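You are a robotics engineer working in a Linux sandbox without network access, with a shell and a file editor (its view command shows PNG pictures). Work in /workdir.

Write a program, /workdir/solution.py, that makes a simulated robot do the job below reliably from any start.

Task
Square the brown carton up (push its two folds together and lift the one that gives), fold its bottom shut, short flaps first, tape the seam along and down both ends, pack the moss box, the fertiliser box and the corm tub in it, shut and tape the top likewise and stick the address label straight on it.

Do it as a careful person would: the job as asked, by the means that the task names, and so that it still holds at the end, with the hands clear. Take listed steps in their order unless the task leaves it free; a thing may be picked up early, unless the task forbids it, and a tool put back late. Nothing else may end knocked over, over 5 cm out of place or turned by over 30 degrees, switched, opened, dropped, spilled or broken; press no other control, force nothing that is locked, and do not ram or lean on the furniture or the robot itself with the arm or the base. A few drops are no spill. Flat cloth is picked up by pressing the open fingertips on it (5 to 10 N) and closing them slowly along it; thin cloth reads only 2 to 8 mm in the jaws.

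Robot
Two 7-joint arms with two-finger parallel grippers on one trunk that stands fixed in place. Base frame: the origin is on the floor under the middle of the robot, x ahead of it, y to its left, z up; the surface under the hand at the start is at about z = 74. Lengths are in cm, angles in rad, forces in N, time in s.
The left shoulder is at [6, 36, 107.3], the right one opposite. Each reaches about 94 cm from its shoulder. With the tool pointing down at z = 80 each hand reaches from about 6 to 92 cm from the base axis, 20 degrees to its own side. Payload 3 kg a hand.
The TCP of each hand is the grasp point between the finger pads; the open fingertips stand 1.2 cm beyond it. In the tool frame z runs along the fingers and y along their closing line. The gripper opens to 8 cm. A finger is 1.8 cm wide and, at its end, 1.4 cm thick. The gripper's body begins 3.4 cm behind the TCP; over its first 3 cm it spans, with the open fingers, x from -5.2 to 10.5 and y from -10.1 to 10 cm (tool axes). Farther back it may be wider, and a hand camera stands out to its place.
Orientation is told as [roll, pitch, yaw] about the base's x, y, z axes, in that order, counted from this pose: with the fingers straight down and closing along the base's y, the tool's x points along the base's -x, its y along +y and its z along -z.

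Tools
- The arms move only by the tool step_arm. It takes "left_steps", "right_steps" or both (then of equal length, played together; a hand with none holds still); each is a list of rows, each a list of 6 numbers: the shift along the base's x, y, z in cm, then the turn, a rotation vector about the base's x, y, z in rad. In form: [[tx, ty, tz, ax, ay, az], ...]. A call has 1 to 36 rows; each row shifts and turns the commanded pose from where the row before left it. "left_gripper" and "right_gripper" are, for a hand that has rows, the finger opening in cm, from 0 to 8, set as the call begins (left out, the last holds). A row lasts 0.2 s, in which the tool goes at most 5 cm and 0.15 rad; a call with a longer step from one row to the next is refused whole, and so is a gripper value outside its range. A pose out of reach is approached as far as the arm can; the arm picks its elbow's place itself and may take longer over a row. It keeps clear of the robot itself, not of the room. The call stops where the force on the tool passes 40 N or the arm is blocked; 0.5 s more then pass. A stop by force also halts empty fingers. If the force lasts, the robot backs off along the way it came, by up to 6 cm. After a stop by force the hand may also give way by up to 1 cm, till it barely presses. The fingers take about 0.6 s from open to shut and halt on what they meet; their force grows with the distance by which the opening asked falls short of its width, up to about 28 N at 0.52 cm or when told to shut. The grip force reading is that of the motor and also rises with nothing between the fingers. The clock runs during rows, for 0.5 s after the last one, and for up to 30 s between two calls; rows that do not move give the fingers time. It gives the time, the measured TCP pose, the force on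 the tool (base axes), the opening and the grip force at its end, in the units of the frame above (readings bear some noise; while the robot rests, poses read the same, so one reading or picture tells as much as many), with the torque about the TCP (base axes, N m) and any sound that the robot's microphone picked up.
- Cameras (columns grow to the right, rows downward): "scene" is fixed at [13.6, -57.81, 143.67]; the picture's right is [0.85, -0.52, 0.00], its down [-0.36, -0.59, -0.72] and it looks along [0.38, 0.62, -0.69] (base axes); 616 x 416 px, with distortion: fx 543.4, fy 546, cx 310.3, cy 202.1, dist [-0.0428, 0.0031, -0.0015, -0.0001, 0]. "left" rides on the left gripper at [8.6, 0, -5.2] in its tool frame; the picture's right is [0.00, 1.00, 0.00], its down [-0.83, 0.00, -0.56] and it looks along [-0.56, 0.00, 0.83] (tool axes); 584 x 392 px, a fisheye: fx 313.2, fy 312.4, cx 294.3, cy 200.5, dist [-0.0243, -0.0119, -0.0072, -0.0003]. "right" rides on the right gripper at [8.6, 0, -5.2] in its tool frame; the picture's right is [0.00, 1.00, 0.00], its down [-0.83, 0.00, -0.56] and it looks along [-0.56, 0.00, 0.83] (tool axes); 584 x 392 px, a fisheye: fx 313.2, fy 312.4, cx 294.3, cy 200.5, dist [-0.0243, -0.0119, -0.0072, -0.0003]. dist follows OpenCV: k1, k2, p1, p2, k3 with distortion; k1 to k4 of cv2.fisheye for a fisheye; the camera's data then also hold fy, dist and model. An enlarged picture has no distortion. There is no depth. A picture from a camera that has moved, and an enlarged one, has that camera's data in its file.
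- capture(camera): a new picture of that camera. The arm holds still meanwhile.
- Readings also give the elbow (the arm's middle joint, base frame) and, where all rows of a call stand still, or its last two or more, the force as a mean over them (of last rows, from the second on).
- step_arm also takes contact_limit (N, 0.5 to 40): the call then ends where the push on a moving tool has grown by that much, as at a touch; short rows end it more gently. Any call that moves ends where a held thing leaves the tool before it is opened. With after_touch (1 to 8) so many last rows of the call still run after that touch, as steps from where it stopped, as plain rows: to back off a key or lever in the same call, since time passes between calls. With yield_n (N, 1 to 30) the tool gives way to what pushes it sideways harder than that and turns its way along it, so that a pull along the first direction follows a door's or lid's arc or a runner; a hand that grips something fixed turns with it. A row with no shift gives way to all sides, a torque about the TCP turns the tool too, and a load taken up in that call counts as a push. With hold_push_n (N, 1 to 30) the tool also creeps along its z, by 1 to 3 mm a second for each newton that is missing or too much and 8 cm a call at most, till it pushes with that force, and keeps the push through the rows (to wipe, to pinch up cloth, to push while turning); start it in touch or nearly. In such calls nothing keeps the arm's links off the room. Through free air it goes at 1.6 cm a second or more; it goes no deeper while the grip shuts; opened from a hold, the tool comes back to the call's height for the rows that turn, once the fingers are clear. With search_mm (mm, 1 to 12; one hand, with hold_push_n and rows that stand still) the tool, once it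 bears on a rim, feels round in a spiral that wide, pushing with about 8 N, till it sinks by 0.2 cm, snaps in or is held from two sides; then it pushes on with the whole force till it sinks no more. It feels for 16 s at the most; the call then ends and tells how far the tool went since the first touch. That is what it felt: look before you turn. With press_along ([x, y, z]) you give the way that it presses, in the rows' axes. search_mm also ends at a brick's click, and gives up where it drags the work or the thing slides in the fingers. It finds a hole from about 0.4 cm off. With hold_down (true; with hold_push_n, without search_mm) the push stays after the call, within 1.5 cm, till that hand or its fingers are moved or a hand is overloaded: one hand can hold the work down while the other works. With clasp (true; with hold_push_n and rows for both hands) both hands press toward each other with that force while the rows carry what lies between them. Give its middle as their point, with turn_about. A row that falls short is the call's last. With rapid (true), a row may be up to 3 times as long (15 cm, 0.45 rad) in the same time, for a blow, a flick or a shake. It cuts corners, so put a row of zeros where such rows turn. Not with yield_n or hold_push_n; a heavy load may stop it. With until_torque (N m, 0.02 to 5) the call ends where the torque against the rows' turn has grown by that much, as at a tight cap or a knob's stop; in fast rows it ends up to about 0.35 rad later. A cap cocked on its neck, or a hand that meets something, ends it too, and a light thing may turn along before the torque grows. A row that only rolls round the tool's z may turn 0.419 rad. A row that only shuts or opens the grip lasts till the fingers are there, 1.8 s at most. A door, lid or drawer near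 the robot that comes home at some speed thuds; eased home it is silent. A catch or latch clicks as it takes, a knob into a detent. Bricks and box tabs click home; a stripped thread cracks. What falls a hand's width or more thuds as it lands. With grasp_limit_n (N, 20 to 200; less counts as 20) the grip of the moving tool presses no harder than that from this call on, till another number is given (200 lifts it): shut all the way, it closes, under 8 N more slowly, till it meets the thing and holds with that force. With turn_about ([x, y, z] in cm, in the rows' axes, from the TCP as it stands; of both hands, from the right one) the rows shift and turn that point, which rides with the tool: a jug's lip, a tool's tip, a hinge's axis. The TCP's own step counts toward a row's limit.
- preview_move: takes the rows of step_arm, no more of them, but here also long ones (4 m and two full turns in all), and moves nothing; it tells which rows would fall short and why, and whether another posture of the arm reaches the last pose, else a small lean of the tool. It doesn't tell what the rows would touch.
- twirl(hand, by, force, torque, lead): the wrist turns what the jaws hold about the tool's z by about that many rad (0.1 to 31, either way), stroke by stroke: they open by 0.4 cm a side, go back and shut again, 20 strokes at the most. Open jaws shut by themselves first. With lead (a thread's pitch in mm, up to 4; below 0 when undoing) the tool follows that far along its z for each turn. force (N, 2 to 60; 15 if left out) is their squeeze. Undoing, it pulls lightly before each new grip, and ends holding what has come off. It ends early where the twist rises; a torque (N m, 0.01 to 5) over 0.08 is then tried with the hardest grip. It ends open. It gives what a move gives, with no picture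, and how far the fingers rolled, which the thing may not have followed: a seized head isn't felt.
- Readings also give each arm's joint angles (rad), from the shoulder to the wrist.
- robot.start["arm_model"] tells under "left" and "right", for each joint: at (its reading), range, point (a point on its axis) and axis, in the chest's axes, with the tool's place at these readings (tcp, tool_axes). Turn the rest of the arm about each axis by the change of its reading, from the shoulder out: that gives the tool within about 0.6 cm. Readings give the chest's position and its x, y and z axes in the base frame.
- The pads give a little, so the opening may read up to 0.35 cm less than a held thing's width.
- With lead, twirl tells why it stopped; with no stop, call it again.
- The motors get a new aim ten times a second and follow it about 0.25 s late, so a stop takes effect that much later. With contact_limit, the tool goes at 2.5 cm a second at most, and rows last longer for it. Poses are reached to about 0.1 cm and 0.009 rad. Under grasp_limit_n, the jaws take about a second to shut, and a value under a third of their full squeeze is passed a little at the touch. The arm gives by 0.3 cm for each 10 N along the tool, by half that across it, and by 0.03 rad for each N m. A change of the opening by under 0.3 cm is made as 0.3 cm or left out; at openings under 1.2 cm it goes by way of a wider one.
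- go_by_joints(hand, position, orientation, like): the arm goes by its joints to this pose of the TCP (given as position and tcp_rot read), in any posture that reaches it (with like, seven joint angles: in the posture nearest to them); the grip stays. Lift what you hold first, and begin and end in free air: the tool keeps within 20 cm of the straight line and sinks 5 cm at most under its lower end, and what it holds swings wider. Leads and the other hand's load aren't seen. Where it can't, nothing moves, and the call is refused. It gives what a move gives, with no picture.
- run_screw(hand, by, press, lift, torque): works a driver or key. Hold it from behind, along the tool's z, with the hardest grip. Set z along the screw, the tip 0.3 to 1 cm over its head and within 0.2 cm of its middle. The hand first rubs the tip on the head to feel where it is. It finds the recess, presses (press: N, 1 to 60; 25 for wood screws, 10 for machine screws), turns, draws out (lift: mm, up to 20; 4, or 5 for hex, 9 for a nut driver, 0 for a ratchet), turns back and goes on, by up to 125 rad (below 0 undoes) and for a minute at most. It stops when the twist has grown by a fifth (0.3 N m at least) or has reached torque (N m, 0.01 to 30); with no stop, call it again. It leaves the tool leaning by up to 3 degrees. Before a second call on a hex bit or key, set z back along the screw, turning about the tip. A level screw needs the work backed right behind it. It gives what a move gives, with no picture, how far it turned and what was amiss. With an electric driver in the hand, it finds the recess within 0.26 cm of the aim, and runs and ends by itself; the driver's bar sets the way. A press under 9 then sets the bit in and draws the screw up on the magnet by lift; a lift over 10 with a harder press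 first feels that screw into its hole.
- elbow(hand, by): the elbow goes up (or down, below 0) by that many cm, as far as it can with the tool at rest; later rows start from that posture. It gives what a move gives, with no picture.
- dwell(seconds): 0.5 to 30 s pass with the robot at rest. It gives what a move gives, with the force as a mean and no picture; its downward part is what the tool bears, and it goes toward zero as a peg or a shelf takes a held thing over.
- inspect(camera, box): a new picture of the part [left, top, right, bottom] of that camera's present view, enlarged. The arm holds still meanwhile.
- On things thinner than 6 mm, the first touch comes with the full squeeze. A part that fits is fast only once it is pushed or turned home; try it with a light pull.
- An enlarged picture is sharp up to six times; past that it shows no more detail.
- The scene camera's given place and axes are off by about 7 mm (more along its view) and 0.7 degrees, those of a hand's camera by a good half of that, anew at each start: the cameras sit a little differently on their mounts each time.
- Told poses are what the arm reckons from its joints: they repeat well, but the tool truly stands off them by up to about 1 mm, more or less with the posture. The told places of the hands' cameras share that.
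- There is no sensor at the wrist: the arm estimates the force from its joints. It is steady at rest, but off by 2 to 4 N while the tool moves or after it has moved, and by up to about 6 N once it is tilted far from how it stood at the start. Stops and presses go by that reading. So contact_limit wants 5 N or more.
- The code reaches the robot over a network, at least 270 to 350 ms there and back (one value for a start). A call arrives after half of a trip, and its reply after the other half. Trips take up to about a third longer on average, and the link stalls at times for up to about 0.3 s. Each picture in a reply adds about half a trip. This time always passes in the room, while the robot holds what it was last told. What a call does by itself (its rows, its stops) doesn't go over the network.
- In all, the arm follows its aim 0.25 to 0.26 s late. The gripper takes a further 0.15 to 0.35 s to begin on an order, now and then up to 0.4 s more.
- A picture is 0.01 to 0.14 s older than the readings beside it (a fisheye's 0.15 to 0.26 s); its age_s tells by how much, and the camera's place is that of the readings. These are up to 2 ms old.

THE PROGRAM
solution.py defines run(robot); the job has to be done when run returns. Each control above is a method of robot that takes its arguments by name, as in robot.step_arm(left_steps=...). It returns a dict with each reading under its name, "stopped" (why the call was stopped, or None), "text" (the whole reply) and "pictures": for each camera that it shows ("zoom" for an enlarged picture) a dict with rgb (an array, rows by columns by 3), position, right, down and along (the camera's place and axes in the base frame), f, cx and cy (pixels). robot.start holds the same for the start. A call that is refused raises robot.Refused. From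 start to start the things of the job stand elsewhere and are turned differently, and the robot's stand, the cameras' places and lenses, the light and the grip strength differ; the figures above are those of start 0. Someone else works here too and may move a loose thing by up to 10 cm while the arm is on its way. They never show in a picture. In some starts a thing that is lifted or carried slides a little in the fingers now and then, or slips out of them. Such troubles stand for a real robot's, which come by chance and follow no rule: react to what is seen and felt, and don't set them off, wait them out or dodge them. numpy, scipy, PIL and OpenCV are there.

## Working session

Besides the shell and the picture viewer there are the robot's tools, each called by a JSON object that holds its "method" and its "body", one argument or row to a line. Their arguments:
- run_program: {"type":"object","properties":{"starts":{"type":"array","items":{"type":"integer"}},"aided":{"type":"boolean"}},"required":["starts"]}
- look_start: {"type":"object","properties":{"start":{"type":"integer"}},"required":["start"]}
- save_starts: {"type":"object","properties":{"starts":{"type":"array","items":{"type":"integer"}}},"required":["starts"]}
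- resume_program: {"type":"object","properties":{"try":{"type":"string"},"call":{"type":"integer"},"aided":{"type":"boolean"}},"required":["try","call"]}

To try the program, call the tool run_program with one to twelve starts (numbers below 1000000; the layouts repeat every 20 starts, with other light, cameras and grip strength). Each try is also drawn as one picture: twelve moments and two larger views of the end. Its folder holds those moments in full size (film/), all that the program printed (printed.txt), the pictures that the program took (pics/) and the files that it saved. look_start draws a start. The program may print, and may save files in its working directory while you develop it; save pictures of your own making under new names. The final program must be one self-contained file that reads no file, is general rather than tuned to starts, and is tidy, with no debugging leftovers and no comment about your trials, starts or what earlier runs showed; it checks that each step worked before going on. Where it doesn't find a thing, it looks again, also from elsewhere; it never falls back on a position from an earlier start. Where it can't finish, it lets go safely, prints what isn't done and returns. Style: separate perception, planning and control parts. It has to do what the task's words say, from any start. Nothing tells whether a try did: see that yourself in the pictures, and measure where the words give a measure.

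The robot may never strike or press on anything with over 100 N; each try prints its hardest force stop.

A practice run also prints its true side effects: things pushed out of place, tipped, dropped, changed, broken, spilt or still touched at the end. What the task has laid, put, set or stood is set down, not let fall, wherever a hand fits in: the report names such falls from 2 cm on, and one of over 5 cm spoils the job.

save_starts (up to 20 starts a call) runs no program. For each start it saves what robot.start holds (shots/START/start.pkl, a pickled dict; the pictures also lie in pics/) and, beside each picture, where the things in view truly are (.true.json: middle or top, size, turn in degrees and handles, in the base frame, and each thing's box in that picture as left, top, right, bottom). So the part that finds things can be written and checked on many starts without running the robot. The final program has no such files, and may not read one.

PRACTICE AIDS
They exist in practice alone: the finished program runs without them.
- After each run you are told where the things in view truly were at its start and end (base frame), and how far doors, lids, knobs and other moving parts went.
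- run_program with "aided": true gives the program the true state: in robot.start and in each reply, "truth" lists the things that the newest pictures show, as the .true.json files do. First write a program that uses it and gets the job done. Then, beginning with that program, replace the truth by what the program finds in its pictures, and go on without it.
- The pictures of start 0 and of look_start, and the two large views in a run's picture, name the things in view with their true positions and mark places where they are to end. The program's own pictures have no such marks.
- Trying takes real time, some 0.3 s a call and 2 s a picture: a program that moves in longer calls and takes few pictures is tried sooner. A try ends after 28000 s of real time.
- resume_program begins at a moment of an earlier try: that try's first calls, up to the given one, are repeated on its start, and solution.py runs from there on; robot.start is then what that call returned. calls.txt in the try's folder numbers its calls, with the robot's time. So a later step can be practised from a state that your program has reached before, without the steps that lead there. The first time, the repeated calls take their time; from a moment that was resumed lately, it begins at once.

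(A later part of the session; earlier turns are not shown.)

View /tmp/a.png

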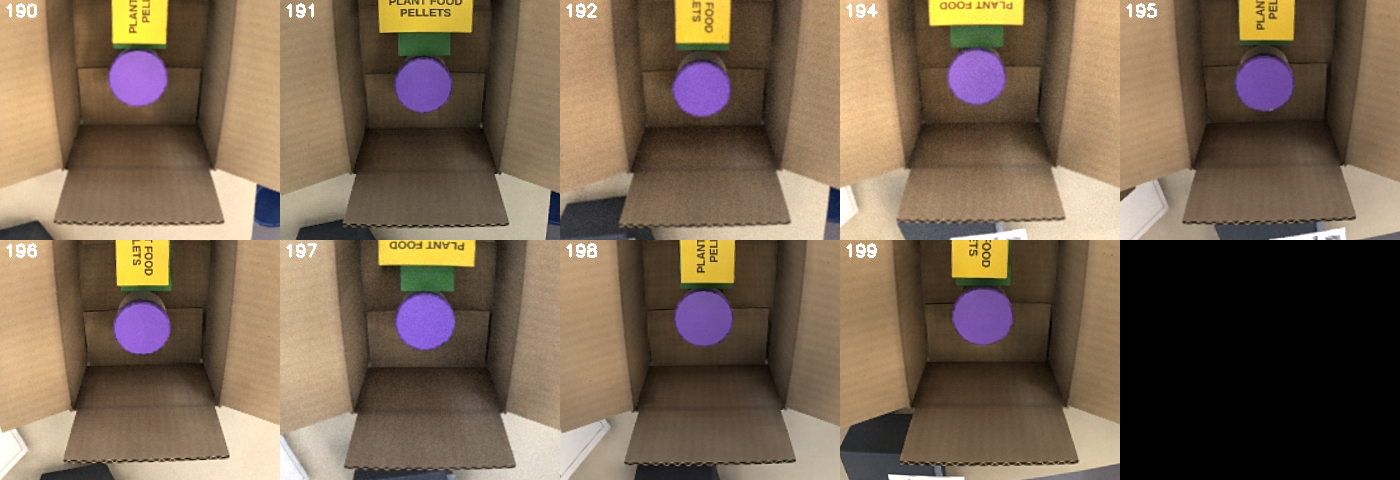

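{"method": "run_program", "body": {
  "starts": [200,201,202,203,204,205,206,207,208,209]
}}

```text
start 200: the program ran to its end; ended at 1204 s after 507 calls; force stops 0; side effects: none; picture: runs/108_start200/film.png
truly, at the start (base frame, cm): brown carton middle [44.9, -3.1, 74.2], turned -95.0 degrees; moss box middle [38.7, 23.1, 76.0], turned 105.0 degrees; brown carton inside top [41.0, -2.7, 80.8], turned -95.0 degrees; fertiliser box middle [36.7, 14.6, 75.5], turned -27.0 degrees; corm tub middle [47.7, 14.8, 76.6], turned 159.0 degrees; address label middle [57.0, 14.5, 81.5], turned -89.0 degrees; carton leaflet middle [81.7, -11.4, 87.3], turned -93.0 degrees; brown carton back top flap middle [51.7, -16.6, 75.0], turned to 0.0 degrees (shut 90.0, open 0.0); label feeder middle [61.0, 14.6, 77.7], turned -89.0 degrees; brown carton right top flap middle [51.1, -20.1, 74.4], turned to -0.0 degrees (shut 90.0, open 0.0); brown carton front top flap middle [52.8, -3.7, 74.2], turned to 0.0 degrees (shut 90.0, open 0.0); brown carton left top flap middle [52.7, -0.2, 74.8], turned to 0.0 degrees (shut 90.0, open 0.0); brown carton back wall middle [43.9, -16.0, 75.0], turned to 178.0 degrees (shut 90.0, open 0.0); brown carton right wall middle [43.6, -19.5, 74.4], turned to 2.0 degrees (shut 90.0, open 0.0); brown carton left wall middle [45.2, 0.4, 74.8], turned to 2.0 degrees (shut 90.0, open 0.0); brown carton back bottom flap middle [36.0, -15.4, 75.0], turned to 0.0 degrees (shut 90.0, open 0.0)
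truly, at the end (base frame, cm): brown carton middle [59.4, -14.1, 78.7], turned -102.0 degrees; address label middle [49.6, -12.2, 83.5], turned 167.0 degrees; square post middle [56.7, -59.5, 83.2], turned -90.0 degrees; square post middle [63.3, -59.5, 83.2], turned -90.0 degrees; seedling pot middle [48.0, -59.5, 78.0], turned -170.0 degrees; post holder middle [60.0, -59.5, 75.4], turned -90.0 degrees; green tape gun middle [54.9, -42.1, 76.9], turned -3.0 degrees; seedling pot middle [39.5, -59.5, 78.0], turned 170.0 degrees; lamp bar middle [60.5, -79.0, 74.7], turned -90.0 degrees; lamp leaflet middle [78.9, -79.0, 87.3], turned -90.0 degrees; lamp base middle [49.5, -79.0, 75.9], turned -90.0 degrees; light module middle [34.6, -65.2, 74.9], turned 90.0 degrees; label feeder middle [61.0, 14.6, 77.7], turned -89.0 degrees; brown carton left top flap middle [54.3, -6.1, 82.9], turned to 89.9 degrees (shut 90.0, open 0.0); brown carton left wall middle [54.9, -2.9, 78.7], turned to 89.1 degrees (shut 90.0, open 0.0); pot saucer middle [37.5, -79.0, 75.7], turned -90.0 degrees
truly, parts that move: brown carton back top flap turns from 90 (shut) to 0 (open) degrees: 0 at the start, -98.7 to 90.4 on the way, 90.3 at the end; brown carton right top flap turns from 90 (shut) to 0 (open) degrees: -0 at the start, -0 to 99.1 on the way, 89.9 at the end; brown carton front top flap turns from 90 (shut) to 0 (open) degrees: 0 at the start, -99.8 to 90.4 on the way, 90.2 at the end; brown carton left top flap turns from 90 (shut) to 0 (open) degrees: 0 at the start, -4.4 to 115.4 on the way, 89.9 at the end; brown carton back wall turns from 90 (shut) to 0 (open) degrees: 178 at the start, 45.2 to 178 on the way, 90.9 at the end; brown carton right wall turns from 90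 (shut) to 0 (open) degrees: 2 at the start, 2 to 134.8 on the way, 89.1 at the end; brown carton left wall turns from 90 (shut) to 0 (open) degrees: 2 at the start, 2 to 134.8 on the way, 89.1 at the end; brown carton back bottom flap turns from 90 (shut) to 0 (open) degrees: 0 at the start, -1.1 to 90.4 on the way, 90 at the end
The job is done.

start 201: the program ran to its end; ended at 1271 s after 530 calls; force stops 0; side effects: none; picture: runs/108_start201/film.png
truly, at the start (base frame, cm): brown carton middle [61.1, -18.2, 74.2], turned -107.0 degrees; moss box middle [57.4, -1.3, 76.0], turned -88.0 degrees; brown carton inside top [57.3, -17.0, 80.8], turned -107.0 degrees; fertiliser box middle [59.2, 9.7, 75.5], turned 144.0 degrees; corm tub middle [46.7, -4.6, 76.6], turned -18.0 degrees; address label middle [70.0, 8.5, 81.5], turned -92.0 degrees; brown carton back wall middle [57.2, -30.6, 75.0], turned to 178.0 degrees (shut 90.0, open 0.0); brown carton back bottom flap middle [49.7, -28.2, 75.0], turned to 0.0 degrees (shut 90.0, open 0.0); brown carton back top flap middle [64.7, -32.9, 75.0], turned to 0.0 degrees (shut 90.0, open 0.0); brown carton front bottom flap middle [53.5, -15.8, 74.2], turned to 0.0 degrees (shut 90.0, open 0.0); brown carton left wall middle [62.1, -14.8, 74.8], turned to 2.0 degrees (shut 90.0, open 0.0); brown carton front top flap middle [68.6, -20.5, 74.2], turned to 0.0 degrees (shut 90.0, open 0.0); brown carton left bottom flap middle [55.0, -12.6, 74.8], turned to 0.0 degrees (shut 90.0, open 0.0); green tape gun middle [60.5, -52.8, 76.9], turned -8.0 degrees; brown carton left top flap middle [69.3, -17.0, 74.8], turned to 0.0 degrees (shut 90.0, open 0.0); label feeder middle [74.0,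 8.4, 77.7], turned -92.0 degrees
truly, at the end (base frame, cm): brown carton middle [59.1, -19.0, 78.7], turned -103.0 degrees; address label middle [49.2, -17.3, 83.5], turned 167.0 degrees; square post middle [66.7, -69.5, 83.2], turned -90.0 degrees; green tape gun middle [60.5, -52.7, 76.9], turned -8.0 degrees; square post middle [73.3, -69.5, 83.2], turned -90.0 degrees; seedling pot middle [58.0, -69.5, 78.0], turned -170.0 degrees; seedling pot middle [49.5, -69.5, 78.0], turned 170.0 degrees; post holder middle [70.0, -69.5, 75.4], turned -90.0 degrees; light module middle [44.6, -75.2, 74.9], turned 90.0 degrees; brown carton right top flap middle [50.9, -24.4, 82.9], turned to 89.9 degrees (shut 90.0, open 0.0); brown carton right wall middle [50.2, -27.6, 78.7], turned to 87.9 degrees (shut 90.0, open 0.0); brown carton left top flap middle [54.2, -11.0, 82.9], turned to 89.9 degrees (shut 90.0, open 0.0); brown carton left wall middle [54.9, -7.8, 78.7], turned to 87.9 degrees (shut 90.0, open 0.0); brown carton back top flap middle [49.2, -17.1, 83.3], turned to 90.3 degrees (shut 90.0, open 0.0)
truly, parts that move: brown carton back wall turns from 90 (shut) to 0 (open) degrees: 178 at the start, 45.1 to 178 on the way, 92.1 at the end; brown carton back bottom flap turns from 90 (shut) to 0 (open) degrees: 0 at the start, -0.1 to 90.4 on the way, 90 at the end; brown carton back top flap turns from 90 (shut) to 0 (open) degrees: 0 at the start, -97.7 to 90.4 on the way, 90.3 at the end; brown carton front bottom flap turns from 90 (shut) to 0 (open) degrees: 0 at the start, -0.4 to 90.4 on the way, 90 at the end; brown carton left wall turns from 90 (shut) to 0 (open) degrees: 2 at the start, 2 to 134.9 on the way, 87.9 at the end; brown carton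 front top flap turns from 90 (shut) to 0 (open) degrees: 0 at the start, -98.1 to 90.4 on the way, 90.2 at the end; brown carton left bottom flap turns from 90 (shut) to 0 (open) degrees: 0 at the start, -4.4 to 134 on the way, 89.6 at the end; brown carton left top flap turns from 90 (shut) to 0 (open) degrees: 0 at the start, -4.4 to 114.4 on the way, 89.9 at the end
The job is done.

start 202: the program ran to its end; ended at 758 s after 346 calls; force stops 0; side effects: none; picture: runs/108_start202/film.png
truly, at the start (base frame, cm): brown carton middle [36.2, -9.4, 74.2], turned -55.0 degrees; moss box middle [33.6, 20.3, 76.0], turned 119.0 degrees; brown carton inside top [32.9, -11.6, 80.8], turned -55.0 degrees; fertiliser box middle [39.5, 9.3, 75.5], turned -134.0 degrees; corm tub middle [29.9, 9.4, 76.6], turned -114.0 degrees; address label middle [49.5, 16.5, 81.5], turned -100.0 degrees; brown carton back top flap middle [50.0, -15.5, 75.0], turned to 0.0 degrees (shut 90.0, open 0.0); brown carton back wall middle [43.6, -20.0, 75.0], turned to 178.0 degrees (shut 90.0, open 0.0); label feeder middle [53.5, 15.8, 77.7], turned -100.0 degrees; carton leaflet middle [76.4, -2.9, 87.3], turned -95.0 degrees; green tape gun middle [44.8, -42.8, 76.9], turned -15.0 degrees; brown carton back bottom flap middle [37.1, -24.5, 75.0], turned to 0.0 degrees (shut 90.0, open 0.0); brown carton front top flap middle [42.6, -4.9, 74.2], turned to 0.0 degrees (shut 90.0, open 0.0); brown carton left top flap middle [40.3, -2.2, 74.8], turned to 0.0 degrees (shut 90.0, open 0.0); brown carton left wall middle [34.2, -6.5, 74.8], turned to 2.0 degrees (shut 90.0, open 0.0); brown carton front bottom flap middle [29.7, -13.9, 74.2], turned to 0.0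 degrees (shut 90.0, open 0.0)
truly, at the end (base frame, cm): brown carton middle [40.7, -12.6, 85.1], turned -88.0 degrees; moss box middle [33.6, 20.3, 76.0], turned 119.0 degrees; brown carton inside top [47.3, -12.4, 89.1], turned -88.0 degrees; fertiliser box middle [38.7, 13.9, 75.5], turned -150.0 degrees; corm tub middle [29.9, 9.4, 76.6], turned -114.0 degrees; address label middle [49.5, 16.5, 81.5], turned -100.0 degrees; square post middle [58.4, -60.1, 83.2], turned -81.0 degrees; square post middle [51.9, -61.2, 83.2], turned -81.0 degrees; green tape gun middle [64.2, -46.4, 76.7], turned -149.0 degrees; post holder middle [55.2, -60.7, 75.4], turned -81.0 degrees; seedling pot middle [43.0, -59.5, 78.0], turned -170.0 degrees; brown carton left bottom flap middle [47.0, -5.8, 89.3], turned to 90.3 degrees (shut 90.0, open 0.0); brown carton left wall middle [47.1, -2.5, 85.1], turned to 87.6 degrees (shut 90.0, open 0.0); lamp leaflet middle [73.9, -79.0, 87.3], turned -90.0 degrees; label feeder middle [53.5, 15.8, 77.7], turned -100.0 degrees; seedling pot middle [34.5, -59.5, 78.0], turned 170.0 degrees
truly, parts that move: brown carton back top flap turns from 90 (shut) to 0 (open) degrees: 0 at the start, -0.9 to 3.7 on the way, -0.1 at the end; brown carton back wall turns from 90 (shut) to 0 (open) degrees: 178 at the start, 45.3 to 178 on the way, 92.4 at the end; brown carton back bottom flap turns from 90 (shut) to 0 (open) degrees: 0 at the start, -1.7 to 90.4 on the way, 90.4 at the end; brown carton front top flap turns from 90 (shut) to 0 (open) degrees: 0 at the start, 0 to 14.4 on the way, 5 at the end; brown carton left top flap turns from 90 (shut) to 0 (open) degrees: 0 at the start, 0 to 0 on the way, 0 at the end; brown carton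 left wall turns from 90 (shut) to 0 (open) degrees: 2 at the start, 2 to 134.7 on the way, 87.6 at the end; brown carton front bottom flap turns from 90 (shut) to 0 (open) degrees: 0 at the start, -0.6 to 90.4 on the way, 90.4 at the end; brown carton right top flap turns from 90 (shut) to 0 (open) degrees: -0 at the start, -0 to -0 on the way, -0 at the end
Trouble while trying to tape the bottom: a move was stopped: stopped in row 20 (right hand): the held thing left the tool; the commanded pose is now the measured one.
Trouble while trying to tape the bottom: the tape gun was not found.
Trouble while trying to tape the bottom: the tape gun was not found.
Trouble while trying to tape the bottom: the tape gun was not found.
Trouble while trying to tape the bottom: the tape gun was not found.
Trouble while trying to tape the bottom: the tape gun was not found.
Not done: tape the bottom; lay the carton down; stand it upright; spread the top's long flaps; pack the moss box; pack the fertiliser box; pack the corm tub; fold the top's short flaps; fold the top's long flaps; tape the top; stick the label on.

start 203: the program ran to its end; ended at 1261 s after 524 calls; force stops 0; side effects: none; picture: runs/108_start203/film.png
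truly, at the start (base frame, cm): brown carton middle [64.2, -15.1, 74.2], turned -110.0 degrees; moss box middle [44.6, 11.0, 76.0], turned 62.0 degrees; brown carton inside top [60.5, -13.7, 80.8], turned -110.0 degrees; fertiliser box middle [57.2, 11.2, 75.5], turned -34.0 degrees; corm tub middle [51.7, 1.5, 76.6], turned 150.0 degrees; address label middle [67.3, 5.3, 81.5], turned -93.0 degrees; brown carton back wall middle [59.7, -27.3, 75.0], turned to 178.0 degrees (shut 90.0, open 0.0); brown carton right wall middle [58.5, -30.6, 74.4], turned to 2.0 degrees (shut 90.0, open 0.0); brown carton back top flap middle [67.1, -30.0, 75.0], turned to 0.0 degrees (shut 90.0, open 0.0); brown carton back bottom flap middle [52.3, -24.6, 75.0], turned to 0.0 degrees (shut 90.0, open 0.0); brown carton right bottom flap middle [51.5, -28.0, 74.4], turned to -0.0 degrees (shut 90.0, open 0.0); green tape gun middle [60.5, -46.5, 76.9], turned 7.0 degrees; brown carton front top flap middle [71.6, -17.8, 74.2], turned to 0.0 degrees (shut 90.0, open 0.0); brown carton front bottom flap middle [56.8, -12.4, 74.2], turned to 0.0 degrees (shut 90.0, open 0.0); brown carton left wall middle [65.4, -11.8, 74.8], turned to 2.0 degrees (shut 90.0, open 0.0); brown carton left top flap middle [72.5, -14.4, 74.8], turned to 0.0 degrees (shut 90.0, open 0.0)
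truly, at the end (base frame, cm): brown carton middle [59.0, -18.5, 78.7], turned -102.0 degrees; address label middle [49.4, -16.9, 83.5], turned 169.0 degrees; square post middle [66.7, -69.5, 83.2], turned -90.0 degrees; square post middle [73.3, -69.5, 83.2], turned -90.0 degrees; seedling pot middle [58.0, -69.5, 78.0], turned -170.0 degrees; green tape gun middle [60.7, -46.4, 76.9], turned 7.0 degrees; seedling pot middle [49.5, -69.5, 78.0], turned 170.0 degrees; post holder middle [70.0, -69.5, 75.4], turned -90.0 degrees; light module middle [44.6, -75.2, 74.9], turned 90.0 degrees; brown carton right top flap middle [51.1, -23.9, 82.9], turned to 90.0 degrees (shut 90.0, open 0.0); brown carton left top flap middle [53.8, -10.4, 82.9], turned to 90.0 degrees (shut 90.0, open 0.0); brown carton right wall middle [50.4, -27.2, 78.7], turned to 89.8 degrees (shut 90.0, open 0.0); brown carton left wall middle [54.5, -7.2, 78.7], turned to 89.8 degrees (shut 90.0, open 0.0); brown carton back top flap middle [49.2, -16.5, 83.3], turned to 90.3 degrees (shut 90.0, open 0.0)
truly, parts that move: brown carton back wall turns from 90 (shut) to 0 (open) degrees: 178 at the start, 45.1 to 178 on the way, 90.2 at the end; brown carton right wall turns from 90 (shut) to 0 (open) degrees: 2 at the start, 2 to 134.9 on the way, 89.8 at the end; brown carton back top flap turns from 90 (shut) to 0 (open) degrees: 0 at the start, -98.6 to 90.5 on the way, 90.3 at the end; brown carton back bottom flap turns from 90 (shut) to 0 (open) degrees: 0 at the start, -0.2 to 90.4 on the way, 90 at the end; brown carton right bottom flap turns from 90 (shut) to 0 (open) degrees: -0 at the start, -0 to 134.2 on the way, 89.6 at the end; brown carton front top flap turns from 90 (shut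) to 0 (open) degrees: 0 at the start, -101.7 to 90.4 on the way, 90.2 at the end; brown carton front bottom flap turns from 90 (shut) to 0 (open) degrees: 0 at the start, -0.5 to 90.4 on the way, 90 at the end; brown carton left wall turns from 90 (shut) to 0 (open) degrees: 2 at the start, 2 to 134.9 on the way, 89.8 at the end
The job is done.

start 204: the program ran to its end; ended at 1351 s after 564 calls; force stops 0; side effects: none; picture: runs/108_start204/film.png
truly, at the start (base frame, cm): brown carton middle [46.9, -16.6, 74.2], turned -93.0 degrees; moss box middle [41.5, 11.4, 76.0], turned -105.0 degrees; brown carton inside top [43.0, -16.3, 80.8], turned -93.0 degrees; fertiliser box middle [43.0, 2.5, 75.5], turned -102.0 degrees; corm tub middle [34.5, -0.7, 76.6], turned 114.0 degrees; address label middle [54.9, 8.0, 81.5], turned -92.0 degrees; brown carton back wall middle [46.1, -29.5, 75.0], turned to 178.0 degrees (shut 90.0, open 0.0); label feeder middle [58.9, 7.9, 77.7], turned -92.0 degrees; brown carton right wall middle [45.9, -33.0, 74.4], turned to 2.0 degrees (shut 90.0, open 0.0); brown carton back top flap middle [54.0, -30.0, 75.0], turned to 0.0 degrees (shut 90.0, open 0.0); brown carton back bottom flap middle [38.2, -29.0, 75.0], turned to 0.0 degrees (shut 90.0, open 0.0); brown carton right bottom flap middle [38.4, -32.6, 74.4], turned to -0.0 degrees (shut 90.0, open 0.0); green tape gun middle [49.6, -46.5, 76.9], turned 4.0 degrees; brown carton front top flap middle [54.8, -17.0, 74.2], turned to 0.0 degrees (shut 90.0, open 0.0); brown carton front bottom flap middle [39.0, -16.1, 74.2], turned to 0.0 degrees (shut 90.0, open 0.0); brown carton left wall middle [47.1, -13.0, 74.8], turned to 2.0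 degrees (shut 90.0, open 0.0)
truly, at the end (base frame, cm): brown carton middle [59.0, -18.1, 78.7], turned -101.0 degrees; address label middle [49.1, -16.3, 83.5], turned 169.0 degrees; square post middle [56.7, -69.5, 83.2], turned -90.0 degrees; square post middle [63.3, -69.5, 83.2], turned -90.0 degrees; green tape gun middle [49.6, -46.4, 76.9], turned 4.0 degrees; seedling pot middle [48.0, -69.5, 78.0], turned -170.0 degrees; post holder middle [60.0, -69.5, 75.4], turned -90.0 degrees; seedling pot middle [39.5, -69.5, 78.0], turned 170.0 degrees; label feeder middle [58.9, 7.9, 77.7], turned -92.0 degrees; brown carton right top flap middle [51.0, -23.7, 82.9], turned to 89.9 degrees (shut 90.0, open 0.0); brown carton left top flap middle [53.8, -10.2, 82.9], turned to 89.9 degrees (shut 90.0, open 0.0); brown carton right wall middle [50.4, -26.9, 78.7], turned to 89.0 degrees (shut 90.0, open 0.0); light module middle [34.6, -75.2, 74.9], turned 90.0 degrees; brown carton left wall middle [54.3, -6.9, 78.7], turned to 89.0 degrees (shut 90.0, open 0.0); brown carton back top flap middle [49.1, -16.4, 83.3], turned to 90.3 degrees (shut 90.0, open 0.0)
truly, parts that move: brown carton back wall turns from 90 (shut) to 0 (open) degrees: 178 at the start, 45.1 to 178 on the way, 91 at the end; brown carton right wall turns from 90 (shut) to 0 (open) degrees: 2 at the start, 2 to 134.9 on the way, 89 at the end; brown carton back top flap turns from 90 (shut) to 0 (open) degrees: 0 at the start, -98.5 to 90.4 on the way, 90.3 at the end; brown carton back bottom flap turns from 90 (shut) to 0 (open) degrees: 0 at the start, 0 to 90.4 on the way, 90 at the end; brown carton right bottom flap turns from 90 (shut) to 0 (open) degrees: -0 at the start, -0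 to 134.3 on the way, 89.6 at the end; brown carton front top flap turns from 90 (shut) to 0 (open) degrees: 0 at the start, -100.9 to 90.4 on the way, 90.2 at the end; brown carton front bottom flap turns from 90 (shut) to 0 (open) degrees: 0 at the start, 0 to 90.4 on the way, 90 at the end; brown carton left wall turns from 90 (shut) to 0 (open) degrees: 2 at the start, 2 to 134.9 on the way, 89 at the end
The job is done.

start 205: the program ran to its end; ended at 1367 s after 544 calls; force stops 0; side effects: none; picture: runs/108_start205/film.png
truly, at the start (base frame, cm): brown carton middle [43.9, -5.8, 74.2], turned -106.0 degrees; moss box middle [47.5, 16.4, 76.0], turned -98.0 degrees; brown carton inside top [40.1, -4.6, 80.8], turned -106.0 degrees; fertiliser box middle [36.7, 20.2, 75.5], turned -136.0 degrees; corm tub middle [35.1, 11.2, 76.6], turned -95.0 degrees; address label middle [57.0, 16.6, 81.5], turned -90.0 degrees; label feeder middle [61.0, 16.6, 77.7], turned -90.0 degrees; brown carton back top flap middle [47.8, -20.4, 75.0], turned to 0.0 degrees (shut 90.0, open 0.0); carton leaflet middle [80.1, -15.9, 87.3], turned -94.0 degrees; brown carton front top flap middle [51.5, -8.0, 74.2], turned to 0.0 degrees (shut 90.0, open 0.0); brown carton left top flap middle [52.1, -4.5, 74.8], turned to 0.0 degrees (shut 90.0, open 0.0); brown carton back wall middle [40.2, -18.2, 75.0], turned to 178.0 degrees (shut 90.0, open 0.0); green tape gun middle [49.9, -36.3, 76.9], turned 3.0 degrees; brown carton left wall middle [44.9, -2.4, 74.8], turned to 2.0 degrees (shut 90.0, open 0.0); brown carton back bottom flap middle [32.7, -16.0, 75.0], turned to 0.0 degrees (shut 90.0, open 0.0); brown carton left bottom flap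 middle [37.7, -0.3, 74.8], turned to 0.0 degrees (shut 90.0, open 0.0)
truly, at the end (base frame, cm): brown carton middle [58.2, -5.8, 78.7], turned -100.0 degrees; address label middle [48.5, -4.5, 83.5], turned 170.0 degrees; square post middle [56.7, -59.5, 83.2], turned -90.0 degrees; square post middle [63.3, -59.5, 83.2], turned -90.0 degrees; seedling pot middle [48.0, -59.5, 78.0], turned -170.0 degrees; post holder middle [60.0, -59.5, 75.4], turned -90.0 degrees; seedling pot middle [39.5, -59.5, 78.0], turned 170.0 degrees; green tape gun middle [49.6, -36.1, 76.9], turned 3.0 degrees; lamp bar middle [60.5, -79.0, 74.7], turned -90.0 degrees; lamp leaflet middle [78.9, -79.0, 87.3], turned -90.0 degrees; lamp base middle [49.5, -79.0, 75.9], turned -90.0 degrees; light module middle [34.6, -65.2, 74.9], turned 90.0 degrees; brown carton left top flap middle [52.8, 2.0, 82.9], turned to 89.9 degrees (shut 90.0, open 0.0); label feeder middle [60.9, 16.6, 77.7], turned -90.0 degrees; brown carton left wall middle [53.3, 5.3, 78.7], turned to 88.9 degrees (shut 90.0, open 0.0); pot saucer middle [37.5, -79.0, 75.7], turned -90.0 degrees
truly, parts that move: brown carton back top flap turns from 90 (shut) to 0 (open) degrees: 0 at the start, -98.8 to 90.4 on the way, 90.3 at the end; brown carton front top flap turns from 90 (shut) to 0 (open) degrees: 0 at the start, -99.6 to 90.4 on the way, 90.1 at the end; brown carton left top flap turns from 90 (shut) to 0 (open) degrees: 0 at the start, -4.4 to 114.4 on the way, 89.9 at the end; brown carton back wall turns from 90 (shut) to 0 (open) degrees: 178 at the start, 45.2 to 178 on the way, 91.1 at the end; brown carton left wall turns from 90 (shut) to 0 (open) degrees: 2 at the start, 2 to 134.8 on the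 way, 88.9 at the end; brown carton back bottom flap turns from 90 (shut) to 0 (open) degrees: 0 at the start, 0 to 90.4 on the way, 90 at the end; brown carton left bottom flap turns from 90 (shut) to 0 (open) degrees: 0 at the start, -4.4 to 133.9 on the way, 89.6 at the end; brown carton front bottom flap turns from 90 (shut) to 0 (open) degrees: 0 at the start, 0 to 90.4 on the way, 90 at the end
The job is done.

start 206: the program ran to its end; ended at 1254 s after 537 calls; force stops 0; side effects: none; picture: runs/108_start206/film.png
truly, at the start (base frame, cm): brown carton middle [42.4, -9.9, 74.2], turned -106.0 degrees; moss box middle [34.3, 8.1, 76.0], turned 59.0 degrees; brown carton inside top [38.6, -8.8, 80.8], turned -106.0 degrees; fertiliser box middle [36.2, 17.6, 75.5], turned 103.0 degrees; corm tub middle [47.9, 5.8, 76.6], turned -69.0 degrees; address label middle [56.6, 8.3, 81.5], turned -100.0 degrees; label feeder middle [60.5, 7.6, 77.7], turned -100.0 degrees; green tape gun middle [49.0, -45.1, 76.9], turned 5.0 degrees; brown carton back top flap middle [46.5, -24.5, 75.0], turned to 0.0 degrees (shut 90.0, open 0.0); brown carton right top flap middle [45.2, -27.8, 74.4], turned to -0.0 degrees (shut 90.0, open 0.0); carton leaflet middle [82.4, -12.1, 87.3], turned -100.0 degrees; brown carton front top flap middle [50.0, -12.0, 74.2], turned to 0.0 degrees (shut 90.0, open 0.0); brown carton back wall middle [38.9, -22.4, 75.0], turned to 178.0 degrees (shut 90.0, open 0.0); brown carton left top flap middle [50.6, -8.5, 74.8], turned to 0.0 degrees (shut 90.0, open 0.0); brown carton right wall middle [38.0, -25.8, 74.4], turned to 2.0 degrees (shut 90.0, open 0.0); square post middle [63.3, -64.5, 83.2],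 turned -90.0 degrees
truly, at the end (base frame, cm): brown carton middle [57.8, -17.1, 78.7], turned -101.0 degrees; address label middle [48.4, -15.5, 83.5], turned 168.0 degrees; square post middle [56.7, -64.5, 83.2], turned -90.0 degrees; square post middle [63.3, -64.5, 83.2], turned -90.0 degrees; seedling pot middle [48.0, -64.5, 78.0], turned -170.0 degrees; green tape gun middle [49.0, -45.3, 76.9], turned 5.0 degrees; post holder middle [60.0, -64.5, 75.4], turned -90.0 degrees; seedling pot middle [39.5, -64.5, 78.0], turned 170.0 degrees; light module middle [34.6, -70.2, 74.9], turned 90.0 degrees; brown carton left top flap middle [52.7, -9.2, 82.9], turned to 90.0 degrees (shut 90.0, open 0.0); label feeder middle [60.4, 7.6, 77.7], turned -100.0 degrees; lamp bar middle [60.5, -84.0, 74.7], turned -90.0 degrees; lamp leaflet middle [78.9, -84.0, 87.3], turned -90.0 degrees; lamp base middle [49.5, -84.0, 75.9], turned -90.0 degrees; brown carton right top flap middle [49.8, -22.6, 82.9], turned to 90.0 degrees (shut 90.0, open 0.0); brown carton left wall middle [53.3, -5.9, 78.7], turned to 88.8 degrees (shut 90.0, open 0.0)
truly, parts that move: brown carton back top flap turns from 90 (shut) to 0 (open) degrees: 0 at the start, -98.8 to 90.5 on the way, 90.3 at the end; brown carton right top flap turns from 90 (shut) to 0 (open) degrees: -0 at the start, -0 to 99.3 on the way, 90 at the end; brown carton front top flap turns from 90 (shut) to 0 (open) degrees: 0 at the start, -101.8 to 90.4 on the way, 90.2 at the end; brown carton back wall turns from 90 (shut) to 0 (open) degrees: 178 at the start, 45.1 to 178 on the way, 91.2 at the end; brown carton left top flap turns from 90 (shut) to 0 (open) degrees: 0 at the start, -4.5 to 115.6 on the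 way, 90 at the end; brown carton right wall turns from 90 (shut) to 0 (open) degrees: 2 at the start, 2 to 134.9 on the way, 88.8 at the end; brown carton right bottom flap turns from 90 (shut) to 0 (open) degrees: -0 at the start, -0 to 134.2 on the way, 89.6 at the end; brown carton back bottom flap turns from 90 (shut) to 0 (open) degrees: 0 at the start, -1.8 to 90.4 on the way, 90 at the end
The job is done.

start 207: the program ran to its end; ended at 1333 s after 550 calls; force stops 0; side effects: none; picture: runs/108_start207/film.png
truly, at the start (base frame, cm): brown carton middle [55.2, -8.5, 74.2], turned -73.0 degrees; moss box middle [51.0, 20.8, 76.0], turned -87.0 degrees; brown carton inside top [51.4, -9.7, 80.8], turned -73.0 degrees; fertiliser box middle [61.6, 10.1, 75.5], turned -97.0 degrees; corm tub middle [54.1, 10.5, 76.6], turned 101.0 degrees; address label middle [67.7, 13.8, 81.5], turned -92.0 degrees; label feeder middle [71.7, 13.6, 77.7], turned -92.0 degrees; brown carton back wall middle [59.0, -20.9, 75.0], turned to 178.0 degrees (shut 90.0, open 0.0); brown carton right wall middle [60.1, -24.3, 74.4], turned to 2.0 degrees (shut 90.0, open 0.0); brown carton back top flap middle [66.6, -18.6, 75.0], turned to 0.0 degrees (shut 90.0, open 0.0); brown carton back bottom flap middle [51.5, -23.3, 75.0], turned to 0.0 degrees (shut 90.0, open 0.0); brown carton right top flap middle [67.2, -22.1, 74.4], turned to -0.0 degrees (shut 90.0, open 0.0); brown carton right bottom flap middle [52.9, -26.5, 74.4], turned to -0.0 degrees (shut 90.0, open 0.0); brown carton left top flap middle [61.3, -3.0, 74.8], turned to 0.0 degrees (shut 90.0, open 0.0); green tape gun middle [64.8, -40.6, 76.9], turned -14.0 degrees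; brown carton left wall middle [54.1, -5.2, 74.8], turned to 2.0 degrees (shut 90.0, open 0.0)
truly, at the end (base frame, cm): brown carton middle [60.4, -14.2, 78.7], turned -102.0 degrees; address label middle [50.8, -12.9, 83.5], turned 168.0 degrees; square post middle [71.7, -59.5, 83.2], turned -90.0 degrees; seedling pot middle [54.5, -59.5, 78.0], turned 170.0 degrees; seedling pot middle [63.0, -59.5, 78.0], turned -170.0 degrees; square post middle [78.3, -59.5, 83.2], turned -90.0 degrees; light module middle [49.6, -65.2, 74.9], turned 90.0 degrees; green tape gun middle [64.8, -40.7, 76.9], turned -15.0 degrees; post holder middle [75.0, -59.5, 75.4], turned -90.0 degrees; pot saucer middle [52.5, -79.0, 75.7], turned -90.0 degrees; lamp base middle [64.5, -79.0, 75.9], turned -90.0 degrees; brown carton left top flap middle [55.3, -6.2, 82.9], turned to 90.0 degrees (shut 90.0, open 0.0); lamp bar middle [75.5, -79.0, 74.7], turned -90.0 degrees; brown carton left wall middle [55.9, -3.0, 78.7], turned to 88.9 degrees (shut 90.0, open 0.0); brown carton back top flap middle [50.5, -12.4, 83.3], turned to 90.3 degrees (shut 90.0, open 0.0)
truly, parts that move: brown carton back wall turns from 90 (shut) to 0 (open) degrees: 178 at the start, 45 to 178 on the way, 91.1 at the end; brown carton right wall turns from 90 (shut) to 0 (open) degrees: 2 at the start, 2 to 135 on the way, 88.9 at the end; brown carton back top flap turns from 90 (shut) to 0 (open) degrees: 0 at the start, -99.1 to 90.4 on the way, 90.3 at the end; brown carton back bottom flap turns from 90 (shut) to 0 (open) degrees: 0 at the start, -0.8 to 90.4 on the way, 90 at the end; brown carton right top flap turns from 90 (shut) to 0 (open) degrees: -0 at the start, -0 to 99.3 on the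 way, 90 at the end; brown carton right bottom flap turns from 90 (shut) to 0 (open) degrees: -0 at the start, -0 to 134.3 on the way, 89.6 at the end; brown carton left top flap turns from 90 (shut) to 0 (open) degrees: 0 at the start, -4.4 to 115.2 on the way, 90 at the end; brown carton left wall turns from 90 (shut) to 0 (open) degrees: 2 at the start, 2 to 135 on the way, 88.9 at the end
The job is done.

start 208: the program ran to its end; ended at 313 s after 143 calls; force stops 1, the hardest at 40 N; side effects: none; picture: runs/108_start208/film.png
truly, at the start (base frame, cm): brown carton middle [38.4, -1.8, 74.2], turned -97.0 degrees; moss box middle [41.9, 27.0, 76.0], turned 51.0 degrees; brown carton inside top [34.4, -1.3, 80.8], turned -97.0 degrees; fertiliser box middle [46.9, 14.4, 75.5], turned 150.0 degrees; corm tub middle [34.7, 15.5, 76.6], turned -114.0 degrees; address label middle [56.6, 24.0, 81.5], turned -94.0 degrees; brown carton back top flap middle [44.6, -15.7, 75.0], turned to 0.0 degrees (shut 90.0, open 0.0); label feeder middle [60.6, 23.7, 77.7], turned -94.0 degrees; brown carton front top flap middle [46.2, -2.8, 74.2], turned to 0.0 degrees (shut 90.0, open 0.0); brown carton left top flap middle [46.2, 0.7, 74.8], turned to 0.0 degrees (shut 90.0, open 0.0); brown carton back wall middle [36.7, -14.7, 75.0], turned to 178.0 degrees (shut 90.0, open 0.0); carton leaflet middle [80.3, -2.9, 87.3], turned -93.0 degrees; brown carton left wall middle [38.8, 1.7, 74.8], turned to 2.0 degrees (shut 90.0, open 0.0); green tape gun middle [48.8, -37.5, 76.9], turned -14.0 degrees; brown carton back bottom flap middle [28.9, -13.7, 75.0], turned to 0.0 degrees (shut 90.0, open 0.0); brown carton left bottom flap middle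 [31.4, 2.6, 74.8], turned to 0.0 degrees (shut 90.0, open 0.0)
truly, at the end (base frame, cm): brown carton middle [46.1, -13.7, 74.2], turned -91.0 degrees; moss box middle [41.9, 27.0, 76.0], turned 51.0 degrees; brown carton inside top [42.2, -13.7, 80.9], turned -91.0 degrees; fertiliser box middle [32.8, 23.8, 75.5], turned 90.0 degrees; corm tub middle [34.7, 15.5, 76.6], turned -114.0 degrees; address label middle [56.6, 24.0, 81.5], turned -94.0 degrees; square post middle [56.7, -54.5, 83.2], turned -90.0 degrees; square post middle [63.3, -54.5, 83.2], turned -90.0 degrees; seedling pot middle [48.0, -54.5, 78.0], turned -170.0 degrees; post holder middle [60.0, -54.5, 75.4], turned -90.0 degrees; seedling pot middle [39.5, -54.5, 78.0], turned 170.0 degrees; green tape gun middle [48.8, -37.5, 76.9], turned -14.0 degrees; lamp bar middle [60.5, -74.0, 74.7], turned -90.0 degrees; lamp leaflet middle [78.9, -74.0, 87.3], turned -90.0 degrees; lamp base middle [49.5, -74.0, 75.9], turned -90.0 degrees; light module middle [34.6, -60.2, 74.9], turned 90.0 degrees
truly, parts that move: brown carton back top flap turns from 90 (shut) to 0 (open) degrees: 0 at the start, 0 to 0 on the way, 0 at the end; brown carton front top flap turns from 90 (shut) to 0 (open) degrees: 0 at the start, 0 to 0.5 on the way, 0.4 at the end; brown carton left top flap turns from 90 (shut) to 0 (open) degrees: 0 at the start, 0 to 0 on the way, 0 at the end; brown carton back wall turns from 90 (shut) to 0 (open) degrees: 178 at the start, 94.9 to 178 on the way, 146.6 at the end; brown carton left wall turns from 90 (shut) to 0 (open) degrees: 2 at the start, 2 to 85.1 on the way, 33.4 at the end; brown carton back bottom flap turns from 90 (shut) to 0 (open) degrees: 0 at the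 start, 0 to 0 on the way, 0 at the end; brown carton left bottom flap turns from 90 (shut) to 0 (open) degrees: 0 at the start, 0 to 0 on the way, 0 at the end; brown carton front bottom flap turns from 90 (shut) to 0 (open) degrees: 0 at the start, 0 to 0.1 on the way, 0.1 at the end
Trouble while trying to square the carton: a move was stopped: stopped in row 4 (right hand): the force on the tool passed its limit at 40 N (the readings are from after the stop); the commanded pose is now the measured one.
Trouble while trying to square the carton: the carton has sprung back.
Trouble while trying to square the carton: the carton has sprung back.
Trouble while trying to square the carton: the carton has sprung back.
Trouble while trying to square the carton: the carton has sprung back.
Trouble while trying to square the carton: the carton has sprung back.
Not done: square the carton; stand it bottom up; fold the bottom's short flaps; fold the bottom's long flaps; tape the bottom; lay the carton down; stand it upright; spread the top's long flaps; pack the moss box; pack the fertiliser box; pack the corm tub; fold the top's short flaps; fold the top's long flaps; tape the top; stick the label on.

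start 209: the program ran to its end; ended at 1298 s after 535 calls; force stops 0; side effects: none; picture: runs/108_start209/film.png
truly, at the start (base frame, cm): brown carton middle [51.9, -22.1, 74.2], turned -58.0 degrees; moss box middle [47.4, 4.2, 76.0], turned 81.0 degrees; brown carton inside top [48.6, -24.2, 80.8], turned -58.0 degrees; fertiliser box middle [57.8, -1.6, 75.5], turned 92.0 degrees; corm tub middle [44.3, -5.1, 76.6], turned -100.0 degrees; address label middle [66.8, 1.7, 81.5], turned -83.0 degrees; brown carton back bottom flap middle [52.2, -37.3, 75.0], turned to 0.0 degrees (shut 90.0, open 0.0); brown carton back wall middle [58.9, -33.1, 75.0], turned to 178.0 degrees (shut 90.0, open 0.0); brown carton right bottom flap middle [54.4, -40.0, 74.4], turned to -0.0 degrees (shut 90.0, open 0.0); brown carton right wall middle [60.8, -36.1, 74.4], turned to 2.0 degrees (shut 90.0, open 0.0); label feeder middle [70.7, 2.2, 77.7], turned -83.0 degrees; green tape gun middle [59.2, -52.4, 76.9], turned -5.0 degrees; brown carton left top flap middle [56.4, -15.1, 74.8], turned to 0.0 degrees (shut 90.0, open 0.0); brown carton back top flap middle [65.5, -28.9, 75.0], turned to 0.0 degrees (shut 90.0, open 0.0); brown carton front bottom flap middle [45.3, -26.3, 74.2], turned to 0.0 degrees (shut 90.0, open 0.0); brown carton left wall middle [50.1, -19.1, 74.8], turned to 2.0 degrees (shut 90.0, open 0.0)
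truly, at the end (base frame, cm): brown carton middle [59.1, -19.5, 78.7], turned -103.0 degrees; address label middle [49.6, -17.7, 83.5], turned 167.0 degrees; green tape gun middle [59.4, -52.3, 76.9], turned -5.0 degrees; square post middle [66.7, -74.5, 83.2], turned -90.0 degrees; square post middle [73.3, -74.5, 83.2], turned -90.0 degrees; seedling pot middle [58.0, -74.5, 78.0], turned -170.0 degrees; seedling pot middle [49.5, -74.5, 78.0], turned 170.0 degrees; post holder middle [70.0, -74.5, 75.4], turned -90.0 degrees; brown carton right top flap middle [50.9, -24.9, 82.9], turned to 90.0 degrees (shut 90.0, open 0.0); brown carton right wall middle [50.3, -28.1, 78.7], turned to 87.9 degrees (shut 90.0, open 0.0); light module middle [44.6, -80.2, 74.9], turned 90.0 degrees; brown carton left top flap middle [54.3, -11.6, 82.9], turned to 90.0 degrees (shut 90.0, open 0.0); brown carton left wall middle [54.9, -8.3, 78.7], turned to 87.9 degrees (shut 90.0, open 0.0); brown carton back top flap middle [49.3, -17.7, 83.3], turned to 90.3 degrees (shut 90.0, open 0.0)
truly, parts that move: brown carton back bottom flap turns from 90 (shut) to 0 (open) degrees: 0 at the start, -1.8 to 90.4 on the way, 90 at the end; brown carton back wall turns from 90 (shut) to 0 (open) degrees: 178 at the start, 45.1 to 178 on the way, 92.1 at the end; brown carton right bottom flap turns from 90 (shut) to 0 (open) degrees: -0 at the start, -0 to 134.2 on the way, 89.6 at the end; brown carton right wall turns from 90 (shut) to 0 (open) degrees: 2 at the start, 2 to 134.9 on the way, 87.9 at the end; brown carton left top flap turns from 90 (shut) to 0 (open) degrees: 0 at the start, -4.4 to 114.1 on the way, 90 at the end; brown carton back top flap turns from 90 (shut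) to 0 (open) degrees: 0 at the start, -97.9 to 90.4 on the way, 90.3 at the end; brown carton front bottom flap turns from 90 (shut) to 0 (open) degrees: 0 at the start, -0.1 to 90.4 on the way, 90 at the end; brown carton left wall turns from 90 (shut) to 0 (open) degrees: 2 at the start, 2 to 134.9 on the way, 87.9 at the end
The job is done.
```

```bash
cd /workdir && sed -n 189,252p src/44_job.py && sed -n 18,85p src/32_strokes.py && sed -n 45,72p runs/108_start208/calls.txt | tr '\n' ';'
```

```text
    def still_there(self, flat):
        seen = fit_outline(self.eyes.look("left") + self.eyes.look("right"), "card", [flat], 28, whole=0.1)
        return seen is not None and seen.near(flat, 1.0, 4)

    def slide(self, track):
        hands = self.hands
        self.travel_both(("slide left", "slide right"),
                         drag_pair(track[0], 9), drag_pair(track[0], 0), drag_pair(track[-1], 0))
        if not self.still_there(track[0]):
            return
        hands.both(drag_pair(track[0], 1.5), step=2, grip=5)
        hands.both(drag_pair(track[0], 0.6), step=0.3)
        unloaded = [hands.force(hand)[2] for hand in HANDS]
        hands.both(drag_pair(track[0], -0.15), step=0.15)
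        lifts = [np.clip((hands.force(hand)[2] - zero - 10) / 33, -0.3, 0.3) for hand, zero in zip(HANDS, unloaded)]
        pressed = [[shifted(pose, lift * Z) for pose, lift in zip(drag_pair(flat, -0.15), lifts)] for flat in track]
        hands.both(pressed[0], pressed[0], step=0.15)
        hands.both(*pressed[1:], step=1.0, turn=0.05)
        hands.both(drag_pair(track[-1], 9), step=2)
        self.note(carton=track[-1])

    def square(self):
        if isinstance(self.world.carton, FlatCarton):
            for _ in range(3):
                flat = self.place_flat()
                self.travel_both(("flat left", "flat right"), fold_pair(flat, 1, 9), fold_pair(flat, 1, 0.25),
                                 opening_pairs(flat, 33)[-1])
                if self.still_there(flat):
                    break
            self.states = [squared(flat), flat]
            self.open_out(flat)
        if abs(self.world.carton.skew) > 15:
            raise Trouble("the carton has sprung back")

    def open_out(self, flat):
        """Pushes the folds together, lifts the right one and swings the walls past square, since they spring back."""
        hands = self.hands
        hands.both(fold_pair(flat, 1, 2), step=2, grip=3)
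        hands.both(fold_pair(flat, 1, 0.25), fold_pair(flat, 0.2, 0.25), step=0.3)
        if not hands.go("right", fold_lift(flat, 30, 0.9), step=0.15, contact_limit=6):
            raise Trouble("the folds were not where they were seen")
        span = 30 + (hands.aim["right"][0] - fold_lift(flat, 30, 0.9)[0]) @ flat.along
        pairs = opening_pairs(flat, span)
        hands.both(pairs[0], step=0.2)
        hands.both(pairs[1], step=0.3)
        if (hands.force("right") - hands.force("left")) @ flat.along < 12:
            raise Trouble("the fingers slid off the fold")
        for pair in pairs[2:]:
            hands.both(pair, step=0.5, turn=0.06)
        self.note(carton=squared(flat))
        hands.go("right", wall_arc(flat, span, 79, 0.6), step=0.2)
        hands.go("left", *[shifted(pairs[-1][0], up * Z - back * flat.along)
                           for back, up in ((1, 1), (5, 20), (14, 25))], step=2)
        hands.go("right", *[wall_arc(flat, span, *at)
                            for at in ((90, 0.55), (100, 0.55), (110, 0.3), (120, 0), (128, -0.1))], step=1)
        hands.go("right", wall_arc(flat, span, 138, -0.15), step=0.15, contact_limit=8)
        hands.go("right", *[wall_arc(flat, span, angle, -0.15) for angle in (130, 120, 110, 100, 90)], step=1)
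        hands.go("right", *[shifted(hands.aim["right"], out * flat.along + up * Z)
                            for out, up in ((1, 1), (3, 14))], step=1.5)
        self.look_at_carton(squared(flat))

    # ---------------------------------------------------------------------------- turning

    def stand(self, goal):
    "hold shut": (1.7, 1.3, -1.1, 1.5, 0.6, 1.1, 1.7),
    "tape": (-0.1, 0.7, 0.5, 1.2, 0.4, 2.4, 0.2),
    "clasp left": (0.3, 0.5, 0.3, 2.3, 2.2, 1.2, -0.9),
    "clasp right": (0.1, 0.5, -0.5, 2.4, 1.4, 1.8, -0.8),
    "spread left": (1.0, 0.1, 0.3, 2.4, -1.0, 1.0, 0.0),
    "pack, camera left": (0.5, 0.4, 0.3, 1.8, -0.1, 1.3, -0.8),
    "pack, camera right": (1.8, 1.1, -1.5, 1.6, 1.1, 1.5, 1.8),
    "take label": (0.3, 0.4, 0.1, 2.3, -2.3, 0.5, -2.1),
    "lay label": (0.8, 0.5, 0.0, 2.0, 1.6, 0.6, -0.6),
    "press label": (0.3, 0.5, -0.6, 2.3, 1.3, 1.4, -2.7),
}
TIP, EDGE, CARD = 1.2, 0.85, 0.35


def leaning(point, inward, tilt, edge=0.0, camera_up=True):
    """Fingers tilted from the vertical towards inward, with their upper (+) or lower (-) tip edge at the point."""
    fingers, up = sin(tilt) * inward - cos(tilt) * Z, cos(tilt) * inward + sin(tilt) * Z
    return point - TIP * fingers - edge * up, axes_zx(fingers, up if camera_up else -up)


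def inwards(thing):
    """The ways towards the middle for the left hand and the right hand."""
    return thing.along, -thing.along


def blend(first, second, part):
    start = first.values()[:3]
    x, y, yaw = start + part * (second.values()[:3] - start)
    return replace(first, x=x, y=y, yaw=yaw)


def drag_pair(flat, height):
    """Both hands' fingertips so far above the flat carton."""
    camera_side = heading(flat.yaw + 225)
    return [leaning(flat.at(along, 0, TABLE + top + height), camera_side, 0) for along, top in ((-11, 0.9), (11, 1.1))]


def fold_stop(flat, along, tilt=4.0, height=0.25):
    """The left fingertips against the left fold, which has moved on by along."""
    return leaning(flat.at(along - 16.5, 0, TABLE + height), flat.along, tilt, EDGE, camera_up=False)


def fold_lift(flat, along, height):
    """The right fingertips in the right fold, measured from where the left fold lay."""
    return leaning(flat.at(along - 16.5, 0, TABLE + height), -flat.along, 4, EDGE)


def fold_pair(flat, gap, height):
    """Both hands so far outside the folds."""
    return fold_stop(flat, -gap, height=height), fold_lift(flat, 33 + gap, max(height, 0.9))


def opening_pairs(flat, span):
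    """The left fold is pushed along the table while the right one is lifted, so that the walls rise."""
    stages = [(2, 1.4, 4, 0.25), (8, 1.3, 4, 0.25), (13, 1.0, 4, 0.3), (20, 0.8, 4, 0.35), (30, 0.7, 4, 0.4),
              (40, 0.6, 10, 0.7), (50, 0.5, 17, 0.9), (60, 0.3, 23, 1.05), (70, 0.2, 27, 1.15), (79, 0.1, 27, 1.15)]
    return [(fold_stop(flat, 12.9 - 13 * cos(angle) + squeeze / 2, tilt, height),
             fold_lift(flat, span - squeeze / 2, 0.45 + 13 * sin(angle))) for angle, squeeze, tilt, height in stages]


def wall_arc(flat, span, angle, press=0.0):
    """The right fingertips on the upper right fold as the walls swing to this angle."""
    return fold_lift(flat, span - 13 * cos(79) + 13 * cos(angle), 0.45 + 13 * sin(angle) - press)


def squared(flat):
    return Carton(*flat.at(4.1, 0, 0)[:2], flat.yaw)

45 109.0 s capture;46 110.8 s step_arm;47 112.2 s step_arm;48 114.0 s step_arm;49 115.2 s step_arm;50 118.3 s step_arm;51 120.1 s step_arm;52 124.1 s go_by_joints;53 125.9 s go_by_joints;54 126.2 s capture;55 128.4 s go_by_joints;56 132.2 s go_by_joints;57 132.5 s capture;58 136.9 s go_by_joints;59 139.7 s go_by_joints;60 142.9 s go_by_joints;61 143.2 s capture;62 143.7 s capture;63 145.7 s step_arm;64 148.2 s step_arm;65 150.4 s step_arm;66 152.2 s step_arm;67 153.9 s step_arm;68 155.3 s step_arm;69 156.9 s step_arm;70 158.7 s step_arm;71 160.3 s step_arm;72 161.9 s step_arm;
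```

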